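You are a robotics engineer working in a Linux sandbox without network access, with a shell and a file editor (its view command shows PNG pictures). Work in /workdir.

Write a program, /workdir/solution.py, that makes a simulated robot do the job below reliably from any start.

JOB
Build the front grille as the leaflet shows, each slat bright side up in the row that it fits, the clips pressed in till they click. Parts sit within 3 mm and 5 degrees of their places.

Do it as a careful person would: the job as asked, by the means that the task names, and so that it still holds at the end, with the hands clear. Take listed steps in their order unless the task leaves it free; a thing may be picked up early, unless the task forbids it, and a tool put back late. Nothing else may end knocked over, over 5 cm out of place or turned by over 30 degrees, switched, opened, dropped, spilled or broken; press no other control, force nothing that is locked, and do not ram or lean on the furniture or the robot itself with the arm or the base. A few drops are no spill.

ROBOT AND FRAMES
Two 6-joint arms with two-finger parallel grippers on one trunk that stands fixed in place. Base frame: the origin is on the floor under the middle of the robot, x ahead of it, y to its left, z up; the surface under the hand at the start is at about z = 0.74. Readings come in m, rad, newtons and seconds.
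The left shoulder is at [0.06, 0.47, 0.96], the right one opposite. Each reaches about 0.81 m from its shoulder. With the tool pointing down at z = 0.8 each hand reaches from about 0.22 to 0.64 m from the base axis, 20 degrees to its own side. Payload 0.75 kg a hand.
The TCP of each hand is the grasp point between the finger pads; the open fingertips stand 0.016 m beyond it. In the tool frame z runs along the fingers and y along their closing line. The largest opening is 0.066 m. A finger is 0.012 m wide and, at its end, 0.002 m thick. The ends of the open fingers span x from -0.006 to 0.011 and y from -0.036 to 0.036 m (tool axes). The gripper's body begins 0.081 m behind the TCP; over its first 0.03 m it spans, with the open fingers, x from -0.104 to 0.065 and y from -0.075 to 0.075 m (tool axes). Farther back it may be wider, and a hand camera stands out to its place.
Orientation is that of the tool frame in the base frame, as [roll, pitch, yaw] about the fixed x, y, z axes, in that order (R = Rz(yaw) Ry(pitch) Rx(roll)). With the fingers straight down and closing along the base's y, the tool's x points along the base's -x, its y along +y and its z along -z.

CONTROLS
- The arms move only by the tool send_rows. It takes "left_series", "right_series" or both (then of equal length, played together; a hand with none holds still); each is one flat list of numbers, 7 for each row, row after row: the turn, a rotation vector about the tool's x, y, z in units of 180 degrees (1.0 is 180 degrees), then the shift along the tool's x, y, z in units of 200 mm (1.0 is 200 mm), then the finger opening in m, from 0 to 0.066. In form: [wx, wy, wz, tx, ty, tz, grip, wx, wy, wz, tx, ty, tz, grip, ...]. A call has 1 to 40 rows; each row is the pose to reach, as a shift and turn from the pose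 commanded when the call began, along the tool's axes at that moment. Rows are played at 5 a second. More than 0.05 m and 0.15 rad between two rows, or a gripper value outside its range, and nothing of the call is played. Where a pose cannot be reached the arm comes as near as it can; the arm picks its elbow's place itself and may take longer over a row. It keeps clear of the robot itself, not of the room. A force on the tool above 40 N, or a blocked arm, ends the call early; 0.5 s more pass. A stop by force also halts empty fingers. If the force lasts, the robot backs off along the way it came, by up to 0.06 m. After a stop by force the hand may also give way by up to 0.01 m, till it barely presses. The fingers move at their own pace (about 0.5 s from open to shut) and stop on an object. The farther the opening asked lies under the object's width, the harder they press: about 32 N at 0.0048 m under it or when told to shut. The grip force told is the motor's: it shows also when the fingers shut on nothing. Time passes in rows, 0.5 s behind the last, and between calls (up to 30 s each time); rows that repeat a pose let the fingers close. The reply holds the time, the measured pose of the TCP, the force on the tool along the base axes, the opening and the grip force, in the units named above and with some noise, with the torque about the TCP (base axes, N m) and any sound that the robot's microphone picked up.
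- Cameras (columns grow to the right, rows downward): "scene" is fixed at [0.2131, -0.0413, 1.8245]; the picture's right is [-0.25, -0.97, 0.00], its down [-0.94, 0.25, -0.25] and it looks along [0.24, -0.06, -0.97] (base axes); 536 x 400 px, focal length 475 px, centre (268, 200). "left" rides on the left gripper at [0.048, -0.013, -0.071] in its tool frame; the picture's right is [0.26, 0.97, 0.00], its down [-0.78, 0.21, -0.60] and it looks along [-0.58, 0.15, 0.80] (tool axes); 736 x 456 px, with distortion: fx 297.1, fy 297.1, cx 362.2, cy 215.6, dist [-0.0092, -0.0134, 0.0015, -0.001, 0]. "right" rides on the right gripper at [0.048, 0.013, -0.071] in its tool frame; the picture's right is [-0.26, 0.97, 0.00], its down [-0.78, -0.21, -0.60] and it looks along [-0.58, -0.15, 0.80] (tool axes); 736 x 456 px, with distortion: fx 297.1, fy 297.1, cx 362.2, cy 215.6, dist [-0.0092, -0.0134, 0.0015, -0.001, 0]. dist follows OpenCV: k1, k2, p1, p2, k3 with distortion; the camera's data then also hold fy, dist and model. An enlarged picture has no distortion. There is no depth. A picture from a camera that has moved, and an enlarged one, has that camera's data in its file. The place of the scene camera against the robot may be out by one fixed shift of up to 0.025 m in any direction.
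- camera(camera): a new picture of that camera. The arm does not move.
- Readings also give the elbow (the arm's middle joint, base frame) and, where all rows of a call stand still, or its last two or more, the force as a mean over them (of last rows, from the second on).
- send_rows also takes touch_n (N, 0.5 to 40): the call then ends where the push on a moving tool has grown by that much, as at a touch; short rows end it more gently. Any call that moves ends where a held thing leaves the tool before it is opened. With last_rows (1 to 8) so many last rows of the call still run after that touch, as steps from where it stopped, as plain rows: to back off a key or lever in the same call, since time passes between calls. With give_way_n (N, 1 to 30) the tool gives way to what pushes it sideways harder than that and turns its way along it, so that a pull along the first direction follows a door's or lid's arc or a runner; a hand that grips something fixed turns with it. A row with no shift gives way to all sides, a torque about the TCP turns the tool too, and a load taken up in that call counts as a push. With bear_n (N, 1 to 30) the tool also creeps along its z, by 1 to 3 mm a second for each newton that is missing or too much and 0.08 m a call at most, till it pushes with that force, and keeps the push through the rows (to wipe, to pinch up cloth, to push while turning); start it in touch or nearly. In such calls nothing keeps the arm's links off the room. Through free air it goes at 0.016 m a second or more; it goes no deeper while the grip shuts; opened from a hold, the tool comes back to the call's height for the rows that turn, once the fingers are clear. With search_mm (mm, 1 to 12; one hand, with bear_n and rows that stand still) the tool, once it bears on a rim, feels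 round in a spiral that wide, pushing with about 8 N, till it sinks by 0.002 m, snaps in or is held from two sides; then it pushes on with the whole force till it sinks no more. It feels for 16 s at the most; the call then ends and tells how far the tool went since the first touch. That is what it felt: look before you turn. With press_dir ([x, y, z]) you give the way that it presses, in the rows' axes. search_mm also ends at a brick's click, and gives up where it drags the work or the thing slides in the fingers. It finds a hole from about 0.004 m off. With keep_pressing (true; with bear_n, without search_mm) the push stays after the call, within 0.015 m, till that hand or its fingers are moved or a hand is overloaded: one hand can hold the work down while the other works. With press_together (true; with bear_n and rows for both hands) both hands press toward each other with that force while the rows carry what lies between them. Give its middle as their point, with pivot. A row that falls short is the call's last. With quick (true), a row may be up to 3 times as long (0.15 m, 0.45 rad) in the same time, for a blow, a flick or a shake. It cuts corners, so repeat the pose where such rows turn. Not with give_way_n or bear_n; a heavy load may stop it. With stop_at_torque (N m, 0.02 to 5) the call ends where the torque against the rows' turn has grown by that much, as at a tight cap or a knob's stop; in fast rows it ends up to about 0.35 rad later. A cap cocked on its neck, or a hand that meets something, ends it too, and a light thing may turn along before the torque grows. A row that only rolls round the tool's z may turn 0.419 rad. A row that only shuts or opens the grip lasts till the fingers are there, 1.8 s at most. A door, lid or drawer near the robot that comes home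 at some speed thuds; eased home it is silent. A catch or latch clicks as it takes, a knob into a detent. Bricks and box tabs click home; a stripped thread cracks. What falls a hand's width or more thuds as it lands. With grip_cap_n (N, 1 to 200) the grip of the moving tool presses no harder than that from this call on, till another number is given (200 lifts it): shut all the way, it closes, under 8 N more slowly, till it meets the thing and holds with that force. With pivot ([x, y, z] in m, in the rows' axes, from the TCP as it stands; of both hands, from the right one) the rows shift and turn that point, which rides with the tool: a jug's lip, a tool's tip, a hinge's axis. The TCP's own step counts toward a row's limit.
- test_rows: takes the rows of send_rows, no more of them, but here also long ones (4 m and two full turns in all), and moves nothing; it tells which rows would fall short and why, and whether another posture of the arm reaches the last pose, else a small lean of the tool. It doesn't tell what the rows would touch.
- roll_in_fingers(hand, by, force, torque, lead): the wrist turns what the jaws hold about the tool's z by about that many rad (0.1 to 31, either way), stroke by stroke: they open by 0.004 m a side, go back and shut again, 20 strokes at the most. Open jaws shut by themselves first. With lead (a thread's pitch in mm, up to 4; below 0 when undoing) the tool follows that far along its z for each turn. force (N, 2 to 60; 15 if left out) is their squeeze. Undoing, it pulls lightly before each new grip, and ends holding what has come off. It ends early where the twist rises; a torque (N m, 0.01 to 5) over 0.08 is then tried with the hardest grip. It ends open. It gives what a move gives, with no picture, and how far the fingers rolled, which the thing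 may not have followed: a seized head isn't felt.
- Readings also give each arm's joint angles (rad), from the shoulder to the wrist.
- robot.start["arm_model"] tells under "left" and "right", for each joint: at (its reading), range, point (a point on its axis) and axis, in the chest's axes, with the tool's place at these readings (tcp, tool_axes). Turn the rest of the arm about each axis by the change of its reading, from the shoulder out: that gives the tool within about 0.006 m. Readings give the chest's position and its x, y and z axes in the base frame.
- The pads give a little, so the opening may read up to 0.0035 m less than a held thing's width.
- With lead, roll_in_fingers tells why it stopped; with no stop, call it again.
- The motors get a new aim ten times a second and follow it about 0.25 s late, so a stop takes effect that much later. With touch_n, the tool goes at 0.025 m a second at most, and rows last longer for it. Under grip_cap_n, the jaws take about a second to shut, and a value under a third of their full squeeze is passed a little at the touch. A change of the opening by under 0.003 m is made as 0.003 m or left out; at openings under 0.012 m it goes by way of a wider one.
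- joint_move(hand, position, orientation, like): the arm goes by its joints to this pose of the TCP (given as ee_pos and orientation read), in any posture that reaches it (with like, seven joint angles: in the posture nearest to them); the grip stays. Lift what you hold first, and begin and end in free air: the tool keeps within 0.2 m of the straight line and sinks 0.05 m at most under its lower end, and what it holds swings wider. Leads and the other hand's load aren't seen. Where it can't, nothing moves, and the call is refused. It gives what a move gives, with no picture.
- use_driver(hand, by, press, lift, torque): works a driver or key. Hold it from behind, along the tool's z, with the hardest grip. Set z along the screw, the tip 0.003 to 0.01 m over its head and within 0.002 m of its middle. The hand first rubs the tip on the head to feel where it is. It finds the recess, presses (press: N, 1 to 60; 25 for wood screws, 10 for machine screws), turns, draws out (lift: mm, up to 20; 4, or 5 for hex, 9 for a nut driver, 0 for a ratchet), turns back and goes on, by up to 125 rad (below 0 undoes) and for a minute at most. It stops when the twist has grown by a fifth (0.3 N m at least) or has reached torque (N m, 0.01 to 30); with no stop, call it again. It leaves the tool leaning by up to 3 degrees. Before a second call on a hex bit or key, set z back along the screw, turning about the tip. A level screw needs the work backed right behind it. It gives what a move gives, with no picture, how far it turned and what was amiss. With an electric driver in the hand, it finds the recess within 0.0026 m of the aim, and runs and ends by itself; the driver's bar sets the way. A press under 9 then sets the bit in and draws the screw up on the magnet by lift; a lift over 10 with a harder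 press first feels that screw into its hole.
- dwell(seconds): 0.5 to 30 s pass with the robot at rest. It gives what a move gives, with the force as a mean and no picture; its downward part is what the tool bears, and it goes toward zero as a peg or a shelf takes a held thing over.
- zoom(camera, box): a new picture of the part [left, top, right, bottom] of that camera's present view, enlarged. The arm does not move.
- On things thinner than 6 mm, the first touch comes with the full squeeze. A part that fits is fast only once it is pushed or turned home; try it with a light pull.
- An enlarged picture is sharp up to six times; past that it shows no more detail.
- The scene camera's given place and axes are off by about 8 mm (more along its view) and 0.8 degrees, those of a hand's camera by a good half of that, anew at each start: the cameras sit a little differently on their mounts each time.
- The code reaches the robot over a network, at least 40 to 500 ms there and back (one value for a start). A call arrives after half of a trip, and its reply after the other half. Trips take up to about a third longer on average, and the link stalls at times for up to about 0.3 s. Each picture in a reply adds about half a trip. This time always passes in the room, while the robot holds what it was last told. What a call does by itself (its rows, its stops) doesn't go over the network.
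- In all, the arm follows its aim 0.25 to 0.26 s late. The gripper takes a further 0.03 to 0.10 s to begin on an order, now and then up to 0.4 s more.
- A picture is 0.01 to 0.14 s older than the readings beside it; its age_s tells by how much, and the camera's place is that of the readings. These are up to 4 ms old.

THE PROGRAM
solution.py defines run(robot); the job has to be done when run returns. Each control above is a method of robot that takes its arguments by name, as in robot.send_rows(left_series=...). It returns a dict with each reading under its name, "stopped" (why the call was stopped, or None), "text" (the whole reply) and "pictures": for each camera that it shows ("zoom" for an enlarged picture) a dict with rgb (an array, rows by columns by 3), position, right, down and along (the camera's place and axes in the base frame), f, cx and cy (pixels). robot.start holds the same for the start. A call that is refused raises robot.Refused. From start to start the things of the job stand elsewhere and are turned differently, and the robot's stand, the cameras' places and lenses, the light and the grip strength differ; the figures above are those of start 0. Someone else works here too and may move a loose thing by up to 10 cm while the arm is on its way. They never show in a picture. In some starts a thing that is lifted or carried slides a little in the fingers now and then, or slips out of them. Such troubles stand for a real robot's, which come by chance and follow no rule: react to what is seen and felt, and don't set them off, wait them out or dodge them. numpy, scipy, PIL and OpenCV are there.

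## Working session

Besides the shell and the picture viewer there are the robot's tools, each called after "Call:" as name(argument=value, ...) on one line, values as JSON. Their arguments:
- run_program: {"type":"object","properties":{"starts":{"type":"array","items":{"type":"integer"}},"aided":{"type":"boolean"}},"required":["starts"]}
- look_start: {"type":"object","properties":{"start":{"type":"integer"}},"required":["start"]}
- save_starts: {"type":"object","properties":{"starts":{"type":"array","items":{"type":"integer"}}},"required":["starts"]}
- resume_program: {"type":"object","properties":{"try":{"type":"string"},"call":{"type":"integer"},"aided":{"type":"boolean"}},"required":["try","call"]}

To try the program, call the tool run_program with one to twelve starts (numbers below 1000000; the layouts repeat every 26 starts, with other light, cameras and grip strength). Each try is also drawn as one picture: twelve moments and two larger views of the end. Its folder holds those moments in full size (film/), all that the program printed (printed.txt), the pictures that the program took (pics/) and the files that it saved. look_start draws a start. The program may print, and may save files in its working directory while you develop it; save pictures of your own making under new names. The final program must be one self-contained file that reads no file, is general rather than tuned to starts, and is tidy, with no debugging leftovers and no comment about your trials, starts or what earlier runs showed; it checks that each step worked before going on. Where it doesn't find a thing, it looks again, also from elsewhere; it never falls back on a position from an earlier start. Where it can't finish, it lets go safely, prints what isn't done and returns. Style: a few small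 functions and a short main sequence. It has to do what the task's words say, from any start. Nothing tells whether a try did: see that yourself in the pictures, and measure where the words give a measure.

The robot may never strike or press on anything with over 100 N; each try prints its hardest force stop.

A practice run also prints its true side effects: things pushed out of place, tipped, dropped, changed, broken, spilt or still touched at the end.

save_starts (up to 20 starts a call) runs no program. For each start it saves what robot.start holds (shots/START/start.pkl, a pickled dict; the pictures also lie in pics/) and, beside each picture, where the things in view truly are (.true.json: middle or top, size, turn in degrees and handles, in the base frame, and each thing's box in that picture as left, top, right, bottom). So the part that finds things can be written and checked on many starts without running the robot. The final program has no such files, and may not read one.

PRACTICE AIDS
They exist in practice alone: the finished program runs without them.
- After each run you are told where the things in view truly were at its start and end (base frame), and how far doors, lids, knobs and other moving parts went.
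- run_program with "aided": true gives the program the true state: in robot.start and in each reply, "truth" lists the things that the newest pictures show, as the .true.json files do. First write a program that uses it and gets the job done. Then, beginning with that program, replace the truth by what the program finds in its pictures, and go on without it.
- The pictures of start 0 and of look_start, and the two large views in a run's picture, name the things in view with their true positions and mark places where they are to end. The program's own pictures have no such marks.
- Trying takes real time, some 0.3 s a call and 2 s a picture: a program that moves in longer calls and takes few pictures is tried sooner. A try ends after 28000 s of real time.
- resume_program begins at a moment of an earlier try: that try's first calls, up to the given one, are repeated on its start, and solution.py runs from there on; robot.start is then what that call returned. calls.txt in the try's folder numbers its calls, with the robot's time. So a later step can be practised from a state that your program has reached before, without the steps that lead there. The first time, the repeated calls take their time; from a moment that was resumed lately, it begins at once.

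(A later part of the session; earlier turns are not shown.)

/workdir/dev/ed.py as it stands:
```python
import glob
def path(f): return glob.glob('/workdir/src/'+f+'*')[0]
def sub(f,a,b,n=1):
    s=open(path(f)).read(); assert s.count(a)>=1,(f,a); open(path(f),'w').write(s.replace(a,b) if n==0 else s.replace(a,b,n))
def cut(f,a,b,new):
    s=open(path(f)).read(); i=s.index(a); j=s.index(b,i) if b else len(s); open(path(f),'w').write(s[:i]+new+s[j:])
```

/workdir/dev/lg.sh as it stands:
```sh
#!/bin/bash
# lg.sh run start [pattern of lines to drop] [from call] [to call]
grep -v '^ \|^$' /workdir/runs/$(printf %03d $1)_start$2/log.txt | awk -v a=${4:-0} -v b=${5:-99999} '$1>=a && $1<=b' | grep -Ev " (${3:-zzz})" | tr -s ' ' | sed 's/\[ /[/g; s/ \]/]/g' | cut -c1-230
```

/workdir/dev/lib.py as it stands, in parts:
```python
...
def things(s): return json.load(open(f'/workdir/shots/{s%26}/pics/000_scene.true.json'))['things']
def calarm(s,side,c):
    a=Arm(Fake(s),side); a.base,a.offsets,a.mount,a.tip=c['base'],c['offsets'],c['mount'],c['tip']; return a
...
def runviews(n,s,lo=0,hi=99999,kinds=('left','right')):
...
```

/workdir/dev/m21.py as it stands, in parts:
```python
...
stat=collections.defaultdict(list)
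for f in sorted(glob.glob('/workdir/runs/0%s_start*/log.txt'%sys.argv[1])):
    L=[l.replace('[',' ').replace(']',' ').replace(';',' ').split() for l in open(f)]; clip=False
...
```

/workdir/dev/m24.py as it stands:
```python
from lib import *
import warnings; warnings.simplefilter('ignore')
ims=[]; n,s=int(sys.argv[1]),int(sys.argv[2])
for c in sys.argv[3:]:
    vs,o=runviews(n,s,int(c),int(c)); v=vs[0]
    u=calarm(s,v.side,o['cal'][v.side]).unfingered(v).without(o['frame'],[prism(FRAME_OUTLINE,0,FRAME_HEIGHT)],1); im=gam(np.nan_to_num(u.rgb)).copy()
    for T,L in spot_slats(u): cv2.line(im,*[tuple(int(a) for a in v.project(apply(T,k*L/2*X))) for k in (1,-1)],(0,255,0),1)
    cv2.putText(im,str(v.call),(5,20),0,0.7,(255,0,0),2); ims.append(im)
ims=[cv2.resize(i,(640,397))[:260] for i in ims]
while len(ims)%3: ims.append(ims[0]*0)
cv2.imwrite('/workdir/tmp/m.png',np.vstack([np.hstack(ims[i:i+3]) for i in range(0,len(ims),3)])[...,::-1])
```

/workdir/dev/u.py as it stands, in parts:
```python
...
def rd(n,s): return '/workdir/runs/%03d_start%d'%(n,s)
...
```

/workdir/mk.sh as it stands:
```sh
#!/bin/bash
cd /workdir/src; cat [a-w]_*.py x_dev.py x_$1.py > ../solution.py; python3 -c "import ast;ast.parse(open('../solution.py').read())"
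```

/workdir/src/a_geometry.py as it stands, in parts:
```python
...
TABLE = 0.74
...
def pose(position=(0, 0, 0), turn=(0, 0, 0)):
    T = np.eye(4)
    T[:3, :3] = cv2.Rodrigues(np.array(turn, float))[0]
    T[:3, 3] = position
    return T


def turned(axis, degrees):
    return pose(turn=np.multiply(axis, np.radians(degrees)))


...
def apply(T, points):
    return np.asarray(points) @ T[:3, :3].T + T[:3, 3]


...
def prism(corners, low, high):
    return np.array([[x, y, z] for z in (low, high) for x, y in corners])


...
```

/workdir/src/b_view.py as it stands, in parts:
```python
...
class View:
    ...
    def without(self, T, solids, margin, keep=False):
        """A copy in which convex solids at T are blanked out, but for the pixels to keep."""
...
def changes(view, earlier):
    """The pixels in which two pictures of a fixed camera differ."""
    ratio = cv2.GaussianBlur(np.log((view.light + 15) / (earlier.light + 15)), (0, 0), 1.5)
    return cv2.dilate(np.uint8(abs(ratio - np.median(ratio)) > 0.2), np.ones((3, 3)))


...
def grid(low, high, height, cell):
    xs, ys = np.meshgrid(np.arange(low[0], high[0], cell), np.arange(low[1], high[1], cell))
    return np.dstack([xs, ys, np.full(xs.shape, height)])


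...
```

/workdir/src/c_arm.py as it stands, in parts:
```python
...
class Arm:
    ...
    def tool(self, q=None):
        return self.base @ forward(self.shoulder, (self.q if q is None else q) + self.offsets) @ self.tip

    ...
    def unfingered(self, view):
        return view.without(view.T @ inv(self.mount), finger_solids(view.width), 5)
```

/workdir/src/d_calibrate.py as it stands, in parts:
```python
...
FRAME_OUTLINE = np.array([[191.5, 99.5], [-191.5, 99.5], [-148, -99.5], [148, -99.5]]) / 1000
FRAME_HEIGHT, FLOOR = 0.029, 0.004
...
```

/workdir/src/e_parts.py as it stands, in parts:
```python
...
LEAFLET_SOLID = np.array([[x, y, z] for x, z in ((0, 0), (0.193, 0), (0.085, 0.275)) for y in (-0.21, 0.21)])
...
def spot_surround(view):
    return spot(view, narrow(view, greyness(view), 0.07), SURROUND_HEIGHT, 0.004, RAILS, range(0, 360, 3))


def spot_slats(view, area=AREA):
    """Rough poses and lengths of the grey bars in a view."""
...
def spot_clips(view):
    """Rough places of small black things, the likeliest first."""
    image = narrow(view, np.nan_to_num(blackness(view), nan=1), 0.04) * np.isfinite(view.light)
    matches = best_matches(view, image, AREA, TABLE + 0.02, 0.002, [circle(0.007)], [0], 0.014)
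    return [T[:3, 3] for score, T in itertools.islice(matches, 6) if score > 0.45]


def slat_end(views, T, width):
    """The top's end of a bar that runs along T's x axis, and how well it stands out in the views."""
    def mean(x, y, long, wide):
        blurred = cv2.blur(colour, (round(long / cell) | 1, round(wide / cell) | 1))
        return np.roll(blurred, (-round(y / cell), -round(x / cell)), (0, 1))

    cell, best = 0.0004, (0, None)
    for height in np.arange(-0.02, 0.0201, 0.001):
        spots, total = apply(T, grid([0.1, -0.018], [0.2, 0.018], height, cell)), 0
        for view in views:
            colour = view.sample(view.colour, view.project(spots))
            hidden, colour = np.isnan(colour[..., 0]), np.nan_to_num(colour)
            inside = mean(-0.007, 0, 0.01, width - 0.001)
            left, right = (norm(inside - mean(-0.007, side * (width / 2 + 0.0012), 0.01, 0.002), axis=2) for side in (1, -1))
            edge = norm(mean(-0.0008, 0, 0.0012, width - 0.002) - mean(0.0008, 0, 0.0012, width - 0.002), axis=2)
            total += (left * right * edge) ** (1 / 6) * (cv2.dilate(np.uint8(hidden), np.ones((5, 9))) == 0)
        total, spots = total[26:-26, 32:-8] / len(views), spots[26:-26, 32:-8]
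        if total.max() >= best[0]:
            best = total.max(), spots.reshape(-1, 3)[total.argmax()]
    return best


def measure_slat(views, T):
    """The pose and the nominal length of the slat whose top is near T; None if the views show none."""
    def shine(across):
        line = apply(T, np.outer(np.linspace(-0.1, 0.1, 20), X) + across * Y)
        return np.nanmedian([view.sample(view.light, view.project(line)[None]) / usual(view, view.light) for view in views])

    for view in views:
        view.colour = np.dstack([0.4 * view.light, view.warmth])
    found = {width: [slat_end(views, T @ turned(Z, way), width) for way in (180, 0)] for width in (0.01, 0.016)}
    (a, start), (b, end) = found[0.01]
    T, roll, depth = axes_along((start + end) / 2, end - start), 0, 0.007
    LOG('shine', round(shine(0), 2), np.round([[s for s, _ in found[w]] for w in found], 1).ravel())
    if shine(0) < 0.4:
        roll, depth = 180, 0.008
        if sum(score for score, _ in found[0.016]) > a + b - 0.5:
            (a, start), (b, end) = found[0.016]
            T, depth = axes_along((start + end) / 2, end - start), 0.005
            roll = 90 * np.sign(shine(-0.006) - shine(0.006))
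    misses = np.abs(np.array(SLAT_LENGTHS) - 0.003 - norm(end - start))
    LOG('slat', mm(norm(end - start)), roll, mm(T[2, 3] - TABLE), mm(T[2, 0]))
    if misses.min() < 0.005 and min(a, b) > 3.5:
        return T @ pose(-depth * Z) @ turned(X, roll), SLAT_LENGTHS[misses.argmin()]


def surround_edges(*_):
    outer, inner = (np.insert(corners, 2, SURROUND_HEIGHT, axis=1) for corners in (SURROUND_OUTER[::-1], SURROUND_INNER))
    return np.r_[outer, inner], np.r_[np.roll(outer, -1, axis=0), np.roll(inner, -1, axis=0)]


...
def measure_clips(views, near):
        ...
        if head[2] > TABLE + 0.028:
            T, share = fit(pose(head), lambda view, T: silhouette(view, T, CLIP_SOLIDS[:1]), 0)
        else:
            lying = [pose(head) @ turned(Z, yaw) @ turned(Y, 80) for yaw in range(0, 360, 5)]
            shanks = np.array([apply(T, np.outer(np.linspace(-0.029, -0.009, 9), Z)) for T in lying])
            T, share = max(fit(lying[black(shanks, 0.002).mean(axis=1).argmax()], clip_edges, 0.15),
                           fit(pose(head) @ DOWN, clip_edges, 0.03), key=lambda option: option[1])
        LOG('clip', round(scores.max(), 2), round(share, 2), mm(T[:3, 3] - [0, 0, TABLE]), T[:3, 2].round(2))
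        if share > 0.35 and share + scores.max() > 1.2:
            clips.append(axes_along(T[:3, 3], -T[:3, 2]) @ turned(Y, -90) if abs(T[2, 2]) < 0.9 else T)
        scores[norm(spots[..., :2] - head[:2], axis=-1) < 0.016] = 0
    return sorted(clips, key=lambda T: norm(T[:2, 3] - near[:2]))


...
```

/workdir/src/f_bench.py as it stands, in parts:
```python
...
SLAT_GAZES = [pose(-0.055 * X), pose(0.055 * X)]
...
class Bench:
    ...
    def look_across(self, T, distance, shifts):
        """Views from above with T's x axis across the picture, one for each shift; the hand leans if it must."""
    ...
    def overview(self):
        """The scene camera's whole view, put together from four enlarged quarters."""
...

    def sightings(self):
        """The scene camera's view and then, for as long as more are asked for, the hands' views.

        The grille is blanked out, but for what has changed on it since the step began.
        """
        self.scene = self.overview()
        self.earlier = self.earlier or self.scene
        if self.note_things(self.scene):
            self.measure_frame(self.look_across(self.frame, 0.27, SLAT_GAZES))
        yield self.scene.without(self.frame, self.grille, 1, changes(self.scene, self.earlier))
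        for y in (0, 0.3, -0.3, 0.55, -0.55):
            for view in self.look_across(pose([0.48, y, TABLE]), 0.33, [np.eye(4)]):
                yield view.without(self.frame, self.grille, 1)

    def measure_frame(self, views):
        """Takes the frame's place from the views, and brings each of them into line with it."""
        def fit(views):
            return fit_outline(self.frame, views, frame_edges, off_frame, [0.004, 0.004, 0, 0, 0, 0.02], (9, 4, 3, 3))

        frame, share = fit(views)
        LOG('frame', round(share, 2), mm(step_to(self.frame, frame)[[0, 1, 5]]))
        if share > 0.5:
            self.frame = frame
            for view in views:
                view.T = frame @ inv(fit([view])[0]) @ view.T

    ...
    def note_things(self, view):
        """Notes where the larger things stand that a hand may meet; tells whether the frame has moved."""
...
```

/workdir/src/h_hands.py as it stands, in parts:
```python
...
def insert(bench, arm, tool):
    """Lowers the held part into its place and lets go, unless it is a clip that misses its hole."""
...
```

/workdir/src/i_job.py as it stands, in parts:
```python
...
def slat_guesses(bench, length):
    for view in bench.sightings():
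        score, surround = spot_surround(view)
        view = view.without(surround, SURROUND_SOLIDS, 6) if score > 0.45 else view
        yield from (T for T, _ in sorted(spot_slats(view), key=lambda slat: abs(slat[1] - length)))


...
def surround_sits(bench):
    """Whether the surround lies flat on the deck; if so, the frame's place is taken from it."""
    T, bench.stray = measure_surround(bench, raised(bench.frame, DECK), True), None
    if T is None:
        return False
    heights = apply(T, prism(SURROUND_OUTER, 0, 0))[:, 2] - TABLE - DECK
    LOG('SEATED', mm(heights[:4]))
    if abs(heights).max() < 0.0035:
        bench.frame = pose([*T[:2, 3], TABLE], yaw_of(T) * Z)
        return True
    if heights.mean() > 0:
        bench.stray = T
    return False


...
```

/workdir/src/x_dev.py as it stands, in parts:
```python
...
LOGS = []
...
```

```bash
cd /workdir && python3 - <<'E'
import sys; sys.path.insert(0,'dev')
from ed import *
sub('e_','''        spots, total = apply(T, grid([0.1, -0.018], [0.2, 0.018], height, cell)), 0
''','''        spots, scores = apply(T, grid([0.1, -0.018], [0.2, 0.018], height, cell)), []
''')
sub('e_','''            total += (left * right * edge) ** (1 / 6) * (cv2.dilate(np.uint8(hidden), np.ones((5, 9))) == 0)
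        total, spots = total[26:-26, 32:-8] / len(views), spots[26:-26, 32:-8]
''','''            scores.append(np.where(cv2.dilate(np.uint8(hidden), np.ones((5, 9))), -9, (left * right * edge) ** (1 / 6)))
        total, spots = np.mean(scores, axis=0)[26:-26, 32:-8], spots[26:-26, 32:-8]
''')
sub('e_','cell, best = 0.0004, (0, None)','cell, best = 0.0004, (-np.inf, None)')
sub('i_','score, surround = spot_surround(view)','score, surround = spot_surround(bench.scene)')
sub('i_','if abs(heights).max() < 0.0035:','if -0.007 < heights.min() and heights.max() < 0.0035:')
E
./mk.sh full
```

```text
(no output)
```

Call:
run_program(starts=[135,129,107,145], aided=true)

```text
start 135: the program ran to its end; ended at 1784 s after 855 calls; force stops 0; side effects: none; picture: runs/044_start135/film.png
truly, at the start (base frame, m): grille frame middle [0.425, -0.113, 0.755], turned -94.0 degrees; shortest grille slat middle [0.416, 0.201, 0.76], turned -9.0 degrees; short grille slat middle [0.434, 0.32, 0.76], turned -9.0 degrees; medium grille slat middle [0.41, 0.161, 0.76], turned -9.0 degrees; long grille slat middle [0.422, 0.241, 0.76], turned -9.0 degrees; longest grille slat middle [0.428, 0.28, 0.76], turned -9.0 degrees; grille surround middle [0.499, -0.449, 0.747], turned 180.0 degrees; push clip middle [0.614, -0.02, 0.766], turned -90.0 degrees; push clip middle [0.614, -0.075, 0.766], turned -90.0 degrees; push clip middle [0.615, -0.13, 0.766], turned -90.0 degrees; push clip middle [0.579, -0.262, 0.747], turned 1.0 degrees; slat rest middle [0.422, 0.241, 0.746], turned -9.0 degrees; clip stand middle [0.614, -0.103, 0.757], turned -90.0 degrees
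truly, at the end (base frame, m): grille frame middle [0.426, -0.11, 0.755], turned -94.0 degrees; shortest grille slat middle [0.372, -0.105, 0.756], turned 86.0 degrees; short grille slat middle [0.399, -0.107, 0.756], turned 86.0 degrees; medium grille slat middle [0.426, -0.109, 0.756], turned 86.0 degrees; long grille slat middle [0.452, -0.112, 0.756], turned 86.0 degrees; longest grille slat middle [0.48, -0.114, 0.756], turned 86.0 degrees; grille surround middle [0.426, -0.11, 0.772], turned -94.0 degrees; push clip middle [0.333, -0.218, 0.771], turned 101.0 degrees; push clip middle [0.349, 0.01, 0.771], turned -63.0 degrees; push clip middle [0.5, -0.267, 0.771], turned -93.0 degrees; push clip middle [0.522, 0.035, 0.771], turned -111.0 degrees

start 129: the program ran to its end; ended at 2168 s after 1123 calls; force stops 0; side effects: none; picture: runs/044_start129/film.png
truly, at the start (base frame, m): grille frame middle [0.415, 0.0, 0.755], turned -95.0 degrees; shortest grille slat middle [0.451, 0.328, 0.76], turned -7.0 degrees; short grille slat middle [0.465, 0.447, 0.76], turned -7.0 degrees; medium grille slat middle [0.446, 0.288, 0.76], turned -7.0 degrees; long grille slat middle [0.456, 0.367, 0.76], turned -7.0 degrees; longest grille slat middle [0.46, 0.407, 0.76], turned -7.0 degrees; grille surround middle [0.541, -0.427, 0.747], turned 168.0 degrees; push clip middle [0.543, 0.104, 0.747], turned -71.0 degrees; push clip middle [0.584, 0.035, 0.752], turned 20.0 degrees; push clip middle [0.58, -0.063, 0.766], turned -85.0 degrees; push clip middle [0.599, -0.195, 0.747], turned 76.0 degrees; clip stand middle [0.578, -0.035, 0.757], turned -85.0 degrees
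truly, at the end (base frame, m): grille frame middle [0.415, -0.003, 0.755], turned -95.0 degrees; shortest grille slat middle [0.361, 0.002, 0.756], turned -95.0 degrees; short grille slat middle [0.389, 0.0, 0.756], turned -95.0 degrees; medium grille slat middle [0.416, -0.002, 0.756], turned -95.0 degrees; long grille slat middle [0.442, -0.004, 0.756], turned -95.0 degrees; longest grille slat middle [0.469, -0.006, 0.756], turned 85.0 degrees; grille surround middle [0.416, -0.003, 0.772], turned -94.0 degrees; push clip middle [0.512, 0.142, 0.771], turned -105.0 degrees; push clip middle [0.322, -0.11, 0.771], turned -59.0 degrees

start 107: the program ran to its end; ended at 1785 s after 839 calls; force stops 0; side effects: none; picture: runs/044_start107/film.png
truly, at the start (base frame, m): grille frame middle [0.438, -0.104, 0.755], turned -99.0 degrees; shortest grille slat middle [0.49, 0.185, 0.76], turned 0.0 degrees; short grille slat middle [0.489, 0.404, 0.748], turned 26.0 degrees; medium grille slat middle [0.49, 0.145, 0.76], turned 0.0 degrees; long grille slat middle [0.49, 0.225, 0.76], turned 0.0 degrees; longest grille slat middle [0.49, 0.265, 0.76], turned 0.0 degrees; grille surround middle [0.575, -0.546, 0.747], turned -11.0 degrees; push clip middle [0.64, 0.028, 0.747], turned -10.0 degrees; push clip middle [0.598, -0.204, 0.75], turned -129.0 degrees; push clip middle [0.616, -0.273, 0.752], turned 54.0 degrees; clip stand middle [0.621, -0.189, 0.757], turned -82.0 degrees; slat rest middle [0.49, 0.225, 0.746], turned 0.0 degrees
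truly, at the end (base frame, m): grille frame middle [0.441, -0.106, 0.755], turned -98.0 degrees; shortest grille slat middle [0.387, -0.098, 0.756], turned -98.0 degrees; short grille slat middle [0.414, -0.102, 0.756], turned 82.0 degrees; medium grille slat middle [0.441, -0.106, 0.756], turned -98.0 degrees; long grille slat middle [0.467, -0.111, 0.756], turned -98.0 degrees; longest grille slat middle [0.494, -0.115, 0.756], turned 81.0 degrees; grille surround middle [0.441, -0.106, 0.772], turned -98.0 degrees; push clip middle [0.34, -0.207, 0.771], turned 97.0 degrees; push clip middle [0.547, 0.031, 0.771], turned -127.0 degrees; push clip middle [0.374, 0.019, 0.771], turned 99.0 degrees

start 145: the program ran to its end; ended at 1674 s after 890 calls; force stops 0; side effects: none; picture: runs/044_start145/film.png
truly, at the start (base frame, m): grille frame middle [0.398, 0.036, 0.755], turned -96.0 degrees; shortest grille slat middle [0.504, 0.347, 0.76], turned -8.0 degrees; short grille slat middle [0.555, 0.499, 0.755], turned 7.0 degrees; medium grille slat middle [0.499, 0.307, 0.76], turned -8.0 degrees; long grille slat middle [0.51, 0.387, 0.76], turned -8.0 degrees; longest grille slat middle [0.515, 0.426, 0.76], turned -8.0 degrees; grille surround middle [0.492, -0.413, 0.747], turned -47.0 degrees; push clip middle [0.587, 0.217, 0.747], turned 15.0 degrees; push clip middle [0.589, 0.096, 0.766], turned -95.0 degrees; push clip middle [0.558, -0.036, 0.749], turned 9.0 degrees; clip stand middle [0.587, 0.069, 0.757], turned -95.0 degrees; slat rest middle [0.51, 0.387, 0.746], turned -8.0 degrees
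truly, at the end (base frame, m): grille frame middle [0.4, 0.034, 0.755], turned -97.0 degrees; shortest grille slat middle [0.347, 0.042, 0.756], turned -97.0 degrees; short grille slat middle [0.373, 0.038, 0.756], turned -97.0 degrees; medium grille slat middle [0.4, 0.035, 0.756], turned -97.0 degrees; long grille slat middle [0.427, 0.031, 0.756], turned -97.0 degrees; longest grille slat middle [0.454, 0.028, 0.756], turned -97.0 degrees; grille surround middle [0.4, 0.034, 0.772], turned -97.0 degrees; push clip middle [0.33, 0.158, 0.771], turned 86.0 degrees; push clip middle [0.503, 0.175, 0.771], turned -88.0 degrees
```

```bash
cd /workdir; python3 dev/sm.py 44 | cut -c1-1200; dev/lg.sh 44 129 'travel|shine|settle|low|things|around|frame' 700 | grep -v SEATED | grep -v " surround"| cut -c1-150 | head -90
```

```text
107 3 | s1@89 p19/1 p17/1 p8/0 | s2@157 p19/1 p17/1 p18/2 p8/1 p0/0 | s3@255 p14/0 p6/0 | s4@308 p10/0 p8/0 | s5@364 p7/0 p4/0 | S@415 p1/0 p1/0 | c1@459 p9/0 p1/0 click | c2@540 p20/1 p8/1 p0/0 click | c3@632 p17/0 p5/0 click | c4@707 p73/2 T(the clip is askew in the fingers) | c4'@751 p11/0 p4/0 click
    
129 25 | s1@89 p5/0 p4/0 | s2@195 p3/0 p2/0 | s3@244 p2/0 p1/0 | s4@294 p1/0 p1/0 | s5@344 p0/0 p0/0 | S@394 p0/0 p0/0 | c1@453 p11/0 p1/0 click | c2@534 p58/1 T(the clip is askew in the fingers) | c2'@577 p9/0 p1/0 click | c3@659 p7/0 p1/0 click | c4@732 T(the part lies where no hand can take) | c4'@814 T(the part lies where no hand can take) | c4''@920 p43/2 p20/2 p8/1 p0/0 click
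    
135 5 | s1@89 p19/1 p17/1 p7/0 | s2@191 p18/1 T(the fingers did not get hold of the p) | s2'@228 p20/1 p17/1 p18/2 p8/1 p1/0 | s3@317 p12/0 p6/0 | s4@401 p9/0 p4/0 | s5@452 p7/0 p8/0 | S@513 p0/0 p0/0 | c1@557 p12/0 p1/0 click | c2@633 p9/0 p1/0 click | c3@706 p18/0 p1/0 click | c4@779 p10/0 p5/0 click
    
145 15 | s1@88 p2/0 p1/0 | s2@156 p0/0 p0/0 | s3@227 p0/0 p1/0 | s4@276 p0/0 p1/0 | s5@352 p0/0 p0/0 | S@401 p1/0 p1/0 | c1@446 p12/0 p1/0 click | c2@525 p9/0 p1/0 click | c3@603 p11/0 p2/0 click | c4@735 p9/0 p4/0 click
    
729 press 18.0 [2.4 0. -1.5] [-6.6, -6.4, 20.8] 1
732 ===== clip 4 0
780 clip 0.94 0.13 [196.9 153.6 36.6] [0. 0. 1.]
780 clip 0.64 0.24 [190.1 141.8 20.2] [0.05 -0.96 0.27]
812 clip 0.99 0.39 [759.9 -14.8 36.5] [-0.08 1. 0.02]
812 clip 0.95 0.29 [758.6 -21.9 43.6] [0. 0. 1.]
812 clip 0.85 0.15 [750.8 -1.5 37.1] [0. 0. 1.]
812 clip 0.83 0.36 [769. 5.8 39.2] [-0.01 0. -1.]
812 clip 0.82 0.27 [845.9 -23.4 -57.3] [-0.04 -0.99 0.13]
812 clip 0.74 0.27 [749.7 1.4 -8.9] [-0.44 0.84 0.32]
812 clip 0.74 0.36 [720.9 -13.3 27.9] [0. 0. 1.]
812 clip 0.74 0.27 [746.7 -11.8 -3.2] [-0.17 -0.99 0.02]
812 clip 0.73 0.2 [720.8 -31.2 43.9] [0. 0. 1.]
812 clip 0.73 0.26 [751.3 -30.8 -9.5] [-0.14 -0.99 -0.06]
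812 clip 0.72 0.21 [722.1 -49.4 29.5] [0. 0. 1.]
812 clip 0.71 0.23 [768.7 -47.9 33.3] [0. 0. 1.]
812 clip 0.71 0.27 [751.9 -30.6 9.6] [-0.27 -0.95 0.14]
812 clip 0.71 0.24 [751.5 -57.2 7.] [0.08 0.99 0.15]
812 TROUBLE the part lies where no hand can take it
814 ===== clip 4 1
873 clip 0.97 0.19 [195. 148.1 33.] [0. 0. 1.]
918 clip 1.0 0.32 [773.4 -24. 36.1] [-0.01 0. -1.]
918 clip 0.99 0.31 [760.2 -33. 42.7] [0. 0. 1.]
918 clip 0.87 0.16 [752.3 -15.7 36.4] [0. 0. 1.]
918 clip 0.85 0.59 [773.1 -39.7 33.2] [-0.77 -0.05 -0.63]
918 clip 0.85 0.35 [773.5 -7.2 34.7] [-0. 0. -1.]
918 clip 0.75 0.36 [729.6 -13.7 30.2] [-0.03 0.99 -0.16]
918 clip 0.74 0.41 [725.5 -26.8 39.] [-0.26 -0.86 0.44]
918 clip 0.74 0.22 [722.8 -42. 28.] [0. 0. 1.]
918 clip 0.74 0.24 [753.9 -47.6 -12.5] [-0.34 0.94 0.09]
918 clip 0.74 0.31 [750.1 4. 9.3] [-0.51 0.79 0.34]
918 clip 0.74 0.27 [747.5 -49.3 -1.1] [0.14 -0.86 -0.49]
918 clip 0.72 0.24 [759.7 -48.8 44.4] [0. 0. 1.]
918 clip 0.72 0.23 [751.1 -65.5 13.8] [-0.41 0.88 0.22]
918 clip 0.71 0.29 [753.6 8.5 21.] [-0.4 0.91 0.12]
918 clip 0.7 0.36 [759.7 -64. 40.3] [-0.19 0.97 0.16]
918 TROUBLE the part lies where no hand can take it
920 ===== clip 4 2
960 clip 0.93 0.19 [195. 148.2 33.5] [0. 0. 1.]
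1027 clip 1.0 0.31 [765.7 -15.2 34.7] [0. 0. 1.]
1027 clip 0.89 0.29 [759.5 -30.1 43.] [0. 0. 1.]
1027 clip 0.86 0.31 [777.4 -1.2 29.8] [-0.01 0. -1.]
1027 clip 0.79 0.16 [751.2 -1.1 36.6] [0. 0. 1.]
1027 clip 0.74 0.29 [738.6 -2. 9.1] [0.01 -0.06 -1.]
1027 clip 0.74 0.26 [746.6 -13.2 -3.2] [-0.1 -0.99 -0.13]
1027 clip 0.73 0.33 [720.1 -14.1 29.3] [0. 0. 1.]
1027 clip 0.73 0.21 [721. -32.5 29.5] [0. 0. 1.]
1027 clip 0.73 0.26 [751.9 -30.8 -10.1] [-0.25 -0.96 0.13]
1027 clip 0.72 0.39 [749.1 -17.5 11.8] [0.17 0.77 -0.62]
1027 clip 0.72 0.24 [760.9 -49.6 -31.3] [0. 0. 1.]
1027 clip 0.71 0.26 [749.9 -56.4 9.7] [0.07 0.99 0.15]
1027 clip 0.7 0.3 [770.3 -40.9 40.8] [-0.01 -0. -1.]
1027 clip 0.66 0.44 [766.2 13.5 25.2] [-0. -0. -1.]
1038 clip 0.93 0.2 [571.5 102.6 0.8] [-0.91 -0.37 -0.19]
1038 clip 0.82 0.46 [557.8 95.6 10.3] [-0.88 -0.42 0.23]
1038 clip 0.63 0.22 [559.3 109.1 -2.] [-0.15 0.7 -0.7]
1038 plan 43.3 l [-3. 0. -19.] 89 c23.8 0.019; r [3.4 0. 7.1] 122 c0.0 None; l [0. 0. -0.5] 0 c0.0 None; l [0. 0. -0.5] 0 c0.2 0.026;
1047 miss [1.5 -1.3 -0.8] 1.6
1048 grip 5 6.5 7.8 1997.2
1049 grip 200 5.7 33.3 1998.2
1049 closed left 5.7 6.6 [0.5 -0.7 -0. 0.2 -1.8 -1.3]
1051 stand 0.02
1054 held 0.76 0.66 [-4.5 0.1] -2 [0.2 -1.]
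1054 plan 20.2 l [-2.4 -0. -15.1] 88 c0.0 None; r [0. 2.5 -9.] 90 c0.0 None; l [0. 0. 0.3] 11 c0.0 None; l [0. 0. 0.3] 11 c0.2 0.026;
1063 miss [-0.7 -0.1 0.1] 0.5
1064 grip 5 37.0 6.7 2038.3
1065 grip 200 36.5 30.4 2039.3
1065 closed right 36.5 38.0 [-0. 0.2 -1.8 -0.8 -1.5 -7.5]
1071 held 0.69 0.42 [-0.4 1.] 123 [0.8 1.8]
1071 plan 8.4 r [-2.5 -2.1 -9.] 90 c0.0 None; l [0. 0. 0.3] 11 c0.0 None; l [0. 0. 0.3] 11 c0.4 0.026;
1080 miss [-0.1 -0.2 0.7] 0.7
1081 grip 5 17.5 4.8 2087.3
1082 grip 200 16.5 32.1 2088.3
1082 closed left 16.5 17.0 [-1.4 0.8 -1. -1.5 -4.3 0.2]
1088 held 0.72 0.61 [-0.4 2.5] 1 [1. -1.4]
1088 plan 0.5 l [-1.5 -0. 2.2] 13 c0.0 None; l [-1.5 -0. 2.2] 13 c0.5 0.026;
1119 press 14.0 [1.3 -1.7 -0.9] [-6.9, 4.1, 16.1] 1
```

```bash
cd /workdir && python3 - <<'E'
import sys; sys.path.insert(0,'dev')
from ed import *
cut('f_','    def sightings','    def measure_frame','''    def sightings(self):
        """The scene camera's view and then, for as long as more are asked for, the hands' views.

        The leaflet is blanked out, and so is the grille, but for what has changed on it since the step began.
        """
        def blanked(view, keep=False):
            view = view.without(self.frame, self.grille, 1, keep)
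            return view.without(self.things["leaflet"][1], [LEAFLET_SOLID], 1) if "leaflet" in self.things else view

        self.scene = self.overview()
        self.earlier = self.earlier or self.scene
        if self.note_things(self.scene):
            self.measure_frame(self.look_across(self.frame, 0.27, SLAT_GAZES))
        yield blanked(self.scene, changes(self.scene, self.earlier))
        for y in sorted(np.arange(-0.6, 0.61, 0.12), key=abs):
            yield from map(blanked, self.look_across(pose([0.48, y, TABLE]), 0.33, [np.eye(4)]))

''')
sub('e_','if score > 0.45]','if score > 0.45 and T[0, 3] > 0.24]')
E
dev/lg.sh 44 135 'travel|shine|things|around|frame' 191 228 | cut -c1-170; dev/lg.sh 44 107 'travel|shine|things|around|frame|settle' 165 255 | cut -c1-230;  dev/lg.sh 44 145 'travel|shine|things|around|frame|settle' 603 735 | cut -c1-200
```

```text
191 slat 326.0 0 23.5 3.1
191 SEATED [0.2 -0. 0.5 -0. -3.1 -2.5]
191 ===== slat 2 0
202 slat 313.0 0 16.0 -76.7
202 plan 18.5 l [-2.7 0. -4.2] 32 c2.5 0.022; r [-33. 0. -4.6] 24 c0.0 None; r [-33. 0. -4.6] 24 c4.9 0.019;
210 settle [-0.4 -0. 0. 0. -2.4 0.8]
211 miss [-0.8 -0. -3.3] 3.4
215 settle [0.3 -0. 0.3 -1.5 -0.2 1.7]
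216 miss [-0. 1.7 0.4] 0.9
217 grip 200 17.0 30.3 425.3
217 closed left 17.0 10.0 [0.9 1.1 -1.1 -2.9 2.7 1.3]
219 TROUBLE the fingers did not get hold of the part
228 slat 337.4 -90.0 32.0 59.3
228 SEATED None
228 ===== slat 2 1
168 slat 315.6 0 26.5 -3.2
168 slat 288.5 0 15.0 -76.3
168 plan 19.3 l [2. 0. -4.6] 24 c2.0 0.022; r [32.3 0. -4.2] 32 c0.0 None; r [32.3 0. -4.2] 32 c6.2 0.019;
177 miss [1.8 -1.8 1.5] 2.6
182 miss [-1.4 0.6 -1.9] 2.4
187 miss [-1. 0.4 -1.2] 1.6
188 grip 200 8.8 28.9 373.8
188 closed left 8.8 10.0 [1.4 0.8 0.3 -3.8 1.5 3.8]
189 plan 17.3 l [3.2 0. -3.7] 24 c0.0 None; r [32.3 0. -4.2] 32 c0.0 None; r [32.3 0. -4.2] 32 c6.2 0.019;
198 miss [-0.4 1. 1.2] 1.6
199 grip 200 8.8 28.8 402.8
199 closed right 8.8 10.0 [0.8 -0.2 -0.9 -2.9 2.3 2.1]
202 plan 17.6 r [32.5 0. -5.3] 32 c0.0 None; l [34.4 2.7 -0.] 90 c0.0 None; r [0. 0. -5.] 0 c0.0 None; r [0. 0. -5.] 0 c0.5 0.019;
211 miss [-0.2 0.2 -0.6] 0.6
212 grip 200 14.6 28.7 440.5
212 closed left 14.6 16.0 [-0.9 -0.4 0.1 -4.2 -3.1 -5.1]
215 plan 8.5 l [33.5 2.5 -0.] 90 c0.0 None; r [0. 0. -5.] 0 c0.0 None; r [0. 0. -5.] 0 c0.5 0.019;
224 miss [-0.1 0.4 -0.2] 0.4
225 grip 200 9.0 29.4 476.9
225 closed right 9.0 10.0 [-0.1 0.2 0.2 1.5 1. -5.7]
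228 plan 0.3 r [-0.1 0. -4.8] 0 c0.0 None; r [-0.1 0. -4.8] 0 c0.3 0.019;
244 low -0.3 -3.5,-1.4,17.4 4.0,-1.1,15.3 5.1,1.0,14.7 -2.0,0.8,11.5 -2.0,-0.1,8.3 -0.0,-0.8,10.0 0.4,-0.7,7.6 -1.5,0.2,2.6 -0.7,-0.4,1.5 -1.0,-0.7,-0.1 -0.9,-0.4,-0.2 -0.9,-0.4,-0.3
255 slat 313.6 0 24.0 -0.0
255 SEATED [-0. -0.6 1. -0. -0. -3.8]
255 ===== slat 3 0
603 ===== clip 3 0
609 surround 0.66 [0.3 -0.5 -2.3 -0.6 21.4 -3.1]
609 SEATED [-3.7 -5. -0.9 0.2]
624 clip 0.99 0.33 [553.8 -72.7 8.8] [0.02 -1. 0.09]
624 clip 0.66 0.22 [553.2 -59.4 3.8] [0.01 -0.04 -1.]
671 clip 1.0 0.12 [168.9 552.7 30.3] [-0.19 0.98 0.08]
671 clip 1.0 0.11 [171.3 568. 32.6] [0. 0. 1.]
671 clip 1.0 0.1 [173.1 538. 35.4] [0. 0. 1.]
671 clip 0.99 0.09 [174.1 558.9 36.5] [0. 0. 1.]
671 clip 0.85 0.26 [173.8 572.5 35.6] [0. 0. 1.]
671 clip 0.82 0.13 [171.4 522.5 33.] [0. 0. 1.]
671 clip 0.75 0.19 [156.4 535.5 8.2] [0.02 -1. 0.04]
684 clip 0.99 0.56 [553.9 -73.1 8.8] [0.02 -1. 0.03]
684 clip 0.65 0.22 [553.7 -58. 2.6] [0.04 -0.07 -1.]
684 plan 10.9 r [0. 0. 1.7] 32 c9.4 0.029; r [0. 0. 1.7] 32 c1.4 0.026;
693 miss [1.8 0.3 0.1] 0.9
694 grip 5 17.3 4.1 1325.0
695 grip 200 16.5 28.4 1326.1
695 closed right 16.5 17.0 [1.1 0.8 -0.2 -3.7 2.1 2.1]
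697 stand 0.0
700 held 0.76 0.6 [-0.3 -0.5] 3 [0.2 -0.4]
700 plan 1.6 r [0.1 0. 0.6] 35 c0.0 None; r [0.1 0. 0.6] 35 c1.6 0.026;
720 low -0.9 -0.2,-0.3,1.9 -0.8,-0.4,1.5 -0.1,0.5,0.1 0.2,0.3,0.2 -0.7,0.9,1.9 -0.7,1.1,2.4 -0.8,1.2,1.7 0.1,0.9,0.5 0.2,0.8,1.4 0.0,0.8,1.2 0.2,0.8,1.1 0.1,0.9,1.2 -0.0,1.1,1.9 -0.2,1.0,1.5 -0.0,0.9,
732 press 14.0 [0.9 0.2 -1.4] [-1.3, -1.2, 16.5] 1
735 ===== clip 4 0
```

```bash
cd /workdir/dev; python3 - <<'E'
import sys; sys.path.insert(0,'.')
from ed import *
sub('e_','if share > 0.35 and share + scores.max() > 1.2:','if share > 0.28 and share + scores.max() > 1.22:')
E
rm ../tmp/m.png; python3 m24.py 44 135 199 202
```

```text
(no output)
```

View /workdir/tmp/m.png

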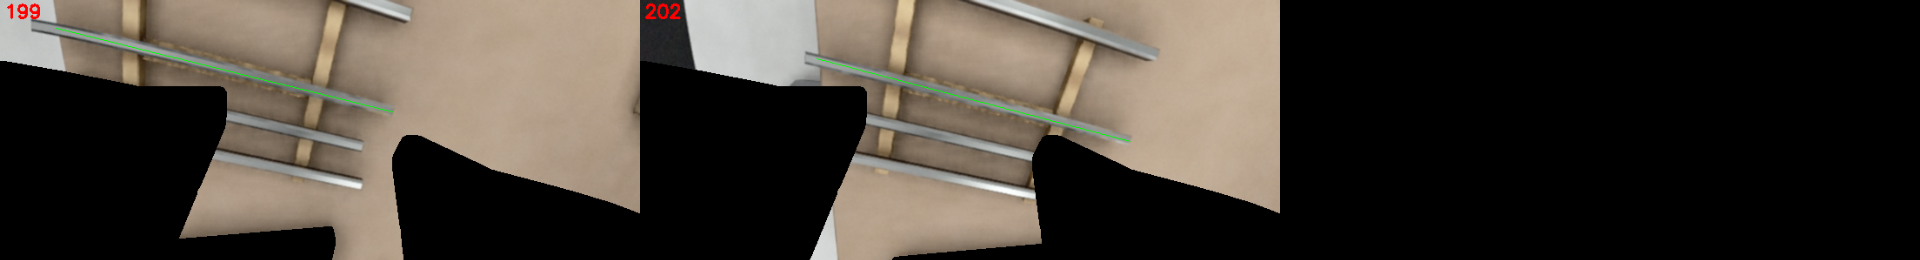

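```bash
cd /workdir/dev; cat > m25.py <<'E'
from lib import *
import lib,warnings; warnings.simplefilter('ignore')
src=open('/workdir/src/e_parts.py').read(); body=src[src.index('def slat_end'):src.index('def surround_edges')]
V={'0':[], 'e2':[('(left * right * edge) ** (1 / 6)','(left * right * edge ** 2) ** (1 / 8)')],
   'e2min':[('(left * right * edge) ** (1 / 6)','(left * right * edge ** 2) ** (1 / 8)'),('np.mean(scores, axis=0)','np.min(scores, axis=0)')],
   'e2l':[('(left * right * edge) ** (1 / 6)','(left * right * edge ** 2) ** (1 / 8)'),('0.4 * view.light','0.6 * view.light')]}
def variant(subs):
    s=body
    for a,b in subs: assert a in s,a; s=s.replace(a,b)
    g=dict(lib.__dict__); exec(s,g); return g['measure_slat']
F={k:variant(v) for k,v in V.items()}
for n,s in eval(sys.argv[1]):
    L=[l.split() for l in open(rd(n,s)+'/log.txt')]
    seat={int(w[0]) for w in L if w[1:2]==['SEATED']}; calls=sorted({int(w[0]) for w in L if w[1:2]==['slat']}); row=0
    for c in calls:
        vs,o=runviews(n,s,c-3,c); vs=[calarm(s,v.side,o['cal'][v.side]).unfingered(v) for v in vs]
        if len(vs)!=2: continue
        eye=np.mean([apply(v.tool@pose(calarm(s,v.side,o['cal'][v.side]).mount[:3,3])@turned(Y,-15),0.25*Z) for v in vs],axis=0)
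        if c in seat: bars=[o['frame']@pose([0,0.054-0.027*r,0.028]) for r in range(5)]
        else: bars=[T for T,_ in spot_slats(vs[0].without(o['frame'],[prism(FRAME_OUTLINE,0,FRAME_HEIGHT)],1),eye[:2]+[[-0.25],[0.25]])]
        if not bars: continue
        T=min(bars,key=lambda T:abs(apply(inv(T),eye)[1])); out=[]
        for k,f in F.items():
            LOGS.clear(); r=f(vs,T); a=LOGS[0].replace('[',' ').replace(']',' ').split(); b=LOGS[1].split()
            out.append('%s %s %s %s %.1f%s'%(*b[1:5],min(map(float,a[2:4] if b[2] in('0','180') else a[4:6])),'' if r else '-'))
        print(n,s,c,'seat' if c in seat else 'find',' | '.join(out),flush=True)
E
(python3 m25.py "[(44,135),(44,107),(37,48),(37,43)]" > ../tmp/a.txt & python3 m25.py "[(44,129),(44,145),(43,135),(37,51)]" > ../tmp/b.txt; wait); cat ../tmp/a.txt ../tmp/b.txt | awk -F'|' '{split($1,a," "); split($2,b," "); split($3,c," "); split($4,d," "); m=0; if((a[5]-b[1])^2>4||(a[5]-c[1])^2>4||(a[5]-d[1])^2>4||(a[7]-b[3])^2>4||(a[7]-c[3])^2>4||a[8]^2>400||$0~/- |-$/&&$0~/[0-9]-/||a[9]<4.5) print}' ; cat ../tmp/a.txt ../tmp/b.txt | wc -l
```

```text
44 135 107 find 303.6 0 27.0 -6.6 4.1 | 303.6 0 27.0 -6.6 4.0 | 295.2 0 17.0 -88.1 3.7 | 303.6 0 27.0 -6.6 4.9
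44 135 116 find 318.0 0 25.0 -6.3 4.4 | 318.0 0 25.0 -6.3 4.4 | 317.2 0 26.0 0.0 4.0 | 318.0 0 25.0 -6.3 5.1
44 135 128 find 279.6 0 26.5 -3.6 4.6 | 279.6 0 26.5 -3.6 4.4 | 279.6 0 27.0 -7.2 4.4 | 284.9 0 23.0 -28.1 4.9-
44 135 140 find 326.8 0 27.0 -6.1 4.3 | 326.8 0 27.0 -6.1 4.2 | 325.6 0 28.5 -3.1 3.9 | 326.8 0 27.0 -6.1 5.2
44 135 202 find 313.0 0 16.0 -76.7 4.3 | 314.8 0 27.5 -3.2 4.3 | 313.8 0 16.0 -76.5 4.1 | 314.8 0 27.5 -3.2 4.8
44 135 228 seat 336.7 -90.0 32.5 62.4 2.9- | 350.9 90.0 29.5 2.9 2.9- | 348.4 -90.0 31.0 0.0 2.8- | 319.6 90.0 22.0 0.0 3.3-
44 135 239 find 317.2 0 25.5 -9.5 4.2 | 317.2 0 25.5 -9.5 4.3 | 316.8 0 26.0 -6.3 3.9 | 317.2 0 25.5 -9.5 4.7
44 135 334 find 293.4 0 15.5 -78.4 4.1 | 302.4 0 27.5 3.3 3.9 | 296.6 0 15.5 -77.6 3.7- | 302.4 0 27.5 3.3 4.7
44 135 355 find 280.0 0 26.5 -10.7 4.5 | 280.0 0 26.5 -10.7 4.3 | 279.2 0 27.5 -10.7 4.2 | 286.1 0 22.5 -31.5 4.9
44 135 361 find 304.0 0 26.5 -9.9 4.1 | 304.0 0 26.5 -9.9 4.0 | 295.2 0 17.0 -88.1 3.6 | 304.0 0 26.5 -9.9 4.9
44 135 463 find 280.0 0 26.5 -3.6 5.0 | 280.4 0 26.0 -7.1 4.8 | 280.0 0 26.5 -3.6 4.8 | 285.3 0 23.0 -21.0 4.9-
37 48 233 seat 302.0 0 23.5 3.3 4.4 | 302.0 0 23.5 3.3 4.2 | 304.4 0 21.5 3.3 3.9 | 302.0 0 23.5 3.3 5.2
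37 43 348 find 280.8 0 26.0 -7.1 5.5 | 280.8 0 26.0 -7.1 5.3 | 278.9 0 29.5 17.9 5.3 | 278.9 0 29.5 17.9 5.3
44 129 101 find 304.0 0 26.5 -3.3 5.5 | 300.1 0 31.5 30.0 5.3 | 303.2 0 27.0 -6.6 5.2 | 300.1 0 31.5 30.0 5.3
44 129 122 find 306.0 0 25.0 0.0 5.5 | 306.0 0 25.0 0.0 5.3 | 305.6 0 25.5 -3.3 5.2 | 301.9 0 31.5 43.1 5.3
44 129 137 find 302.8 0 27.5 -3.3 5.5 | 303.6 0 27.0 -6.6 5.3 | 301.2 0 29.0 -6.6 5.2 | 299.7 0 32.0 26.7 5.4
44 129 206 find 317.6 0 25.0 -6.3 5.6 | 317.6 0 25.0 -6.3 5.3 | 316.0 0 26.5 -9.5 5.2 | 310.8 0 33.5 48.3 5.4
44 129 256 find 300.5 0 31.0 20.0 5.5 | 300.5 0 31.0 20.0 5.4 | 303.2 0 27.0 -13.2 5.1 | 300.1 0 31.5 23.3 5.4
44 145 100 find 294.3 0 20.0 -47.6 5.0 | 294.3 0 20.0 -47.6 4.8 | 295.1 0 19.5 -44.1 4.7 | 295.2 0 19.5 -50.8 4.8
44 145 293 find 304.3 0 11.0 -39.4 4.0 | 304.3 0 11.0 -39.4 3.7 | 304.8 0 11.0 -45.9 3.5 | 304.2 0 11.0 -39.4 3.9
44 145 314 find 291.1 0 23.5 -44.7 4.9 | 290.2 0 24.0 -41.3 4.8 | 290.4 0 24.0 -55.1 4.7 | 291.1 0 23.5 -44.7 4.9
43 135 110 find 316.8 0 26.0 -6.3 4.2 | 316.8 0 26.0 -6.3 4.2 | 301.7 0 35.5 56.3 3.8 | 316.8 0 26.0 -6.3 5.1
43 135 122 find 281.2 0 25.5 -3.6 4.7 | 281.2 0 25.5 -3.6 4.5 | 286.1 0 22.5 -24.5 4.4 | 285.3 0 23.0 -21.0 5.1-
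43 135 128 find 293.1 0 16.0 -81.9 4.1 | 302.4 0 27.5 -3.3 3.8 | 292.8 0 16.5 -85.4 3.8 | 301.6 0 28.0 0.0 4.7
43 135 137 find 329.2 0 25.5 -3.0 4.4 | 329.2 0 25.5 -3.0 4.4 | 327.2 0 27.5 3.1 3.9 | 329.2 0 25.5 -3.0 5.1
43 135 204 find 316.4 0 26.0 -6.3 4.3 | 316.4 0 26.0 -6.3 4.3 | 313.7 0 15.5 -73.3 3.8 | 315.6 0 26.5 -3.2 4.9
43 135 277 find 278.4 0 28.0 0.0 4.8 | 278.4 0 28.0 0.0 4.6 | 282.5 0 26.0 -28.3 4.5 | 282.4 0 25.5 -17.7 4.6
43 135 292 find 280.0 0 26.5 -3.6 4.5 | 279.6 0 26.5 -3.6 4.4 | 278.8 0 27.5 -10.8 4.3 | 284.5 0 23.5 -24.6 5.0-
43 135 298 find 302.4 0 27.0 0.0 3.9 | 303.2 0 26.5 -3.3 3.7 | 293.5 0 16.0 -81.8 3.5- | 302.4 0 27.0 0.0 4.5
43 135 317 find 288.8 0 15.0 0.0 4.1 | 262.6 0 14.5 -3.8 3.9- | 262.6 0 15.0 -15.2 3.8- | 236.4 0 14.0 0.0 4.4-
43 135 333 find 296.1 0 15.0 -74.3 4.1- | 303.6 0 26.5 3.3 4.0 | 295.8 0 15.5 -77.8 3.8 | 303.2 0 27.0 0.0 4.8
43 135 339 find 290.4 0 28.0 -13.8 5.2 | 290.4 0 28.0 -13.8 5.0 | 287.2 0 31.0 -13.9 4.5 | 289.2 0 29.0 -13.8 5.0
43 135 349 find 368.0 0 14.5 -2.7 4.2- | 368.8 0 14.0 0.0 4.1- | 338.4 0 15.0 -5.9 4.0- | 311.2 0 14.0 0.0 4.4
43 135 357 seat 324.0 -90.0 34.5 83.3 2.9- | 338.0 -90.0 29.5 -3.0 2.8- | 337.2 -90.0 30.5 3.0 2.8- | 307.6 90.0 22.0 0.0 3.3-
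43 135 389 find 279.6 0 26.5 -3.6 4.6 | 279.6 0 26.5 -3.6 4.5 | 284.5 0 24.0 -28.1 4.4- | 283.7 0 24.0 -21.2 5.0
43 135 395 find 303.6 0 27.0 -6.6 4.3 | 303.6 0 27.0 -6.6 4.2 | 295.1 0 16.5 -84.7 3.8 | 303.6 0 27.0 -6.6 5.1
43 135 502 find 280.8 0 26.0 -7.1 4.8 | 284.9 0 23.5 -24.6 4.6- | 284.9 0 23.5 -24.6 4.5- | 284.9 0 23.5 -24.6 4.8-
37 51 137 seat 327.6 0 22.5 -3.1 4.9 | 327.6 0 22.5 -3.1 4.7 | 330.0 0 20.5 -3.0 4.3 | 327.6 0 22.5 -3.1 5.7
37 51 184 seat 314.8 0 23.0 0.0 4.4 | 314.8 0 23.0 0.0 4.2 | 316.4 0 21.5 3.2 3.7 | 314.8 0 23.0 0.0 5.1
37 51 195 find 304.0 0 26.5 -3.3 4.7 | 304.4 0 26.0 -6.6 4.5 | 300.2 0 32.0 33.3 4.5 | 300.5 0 31.5 29.9 4.5
37 51 241 seat 302.8 0 23.5 -3.3 4.3 | 302.8 0 23.5 -3.3 4.2 | 304.0 0 22.5 -3.3 4.0 | 302.8 0 23.5 -3.3 5.1
126
```

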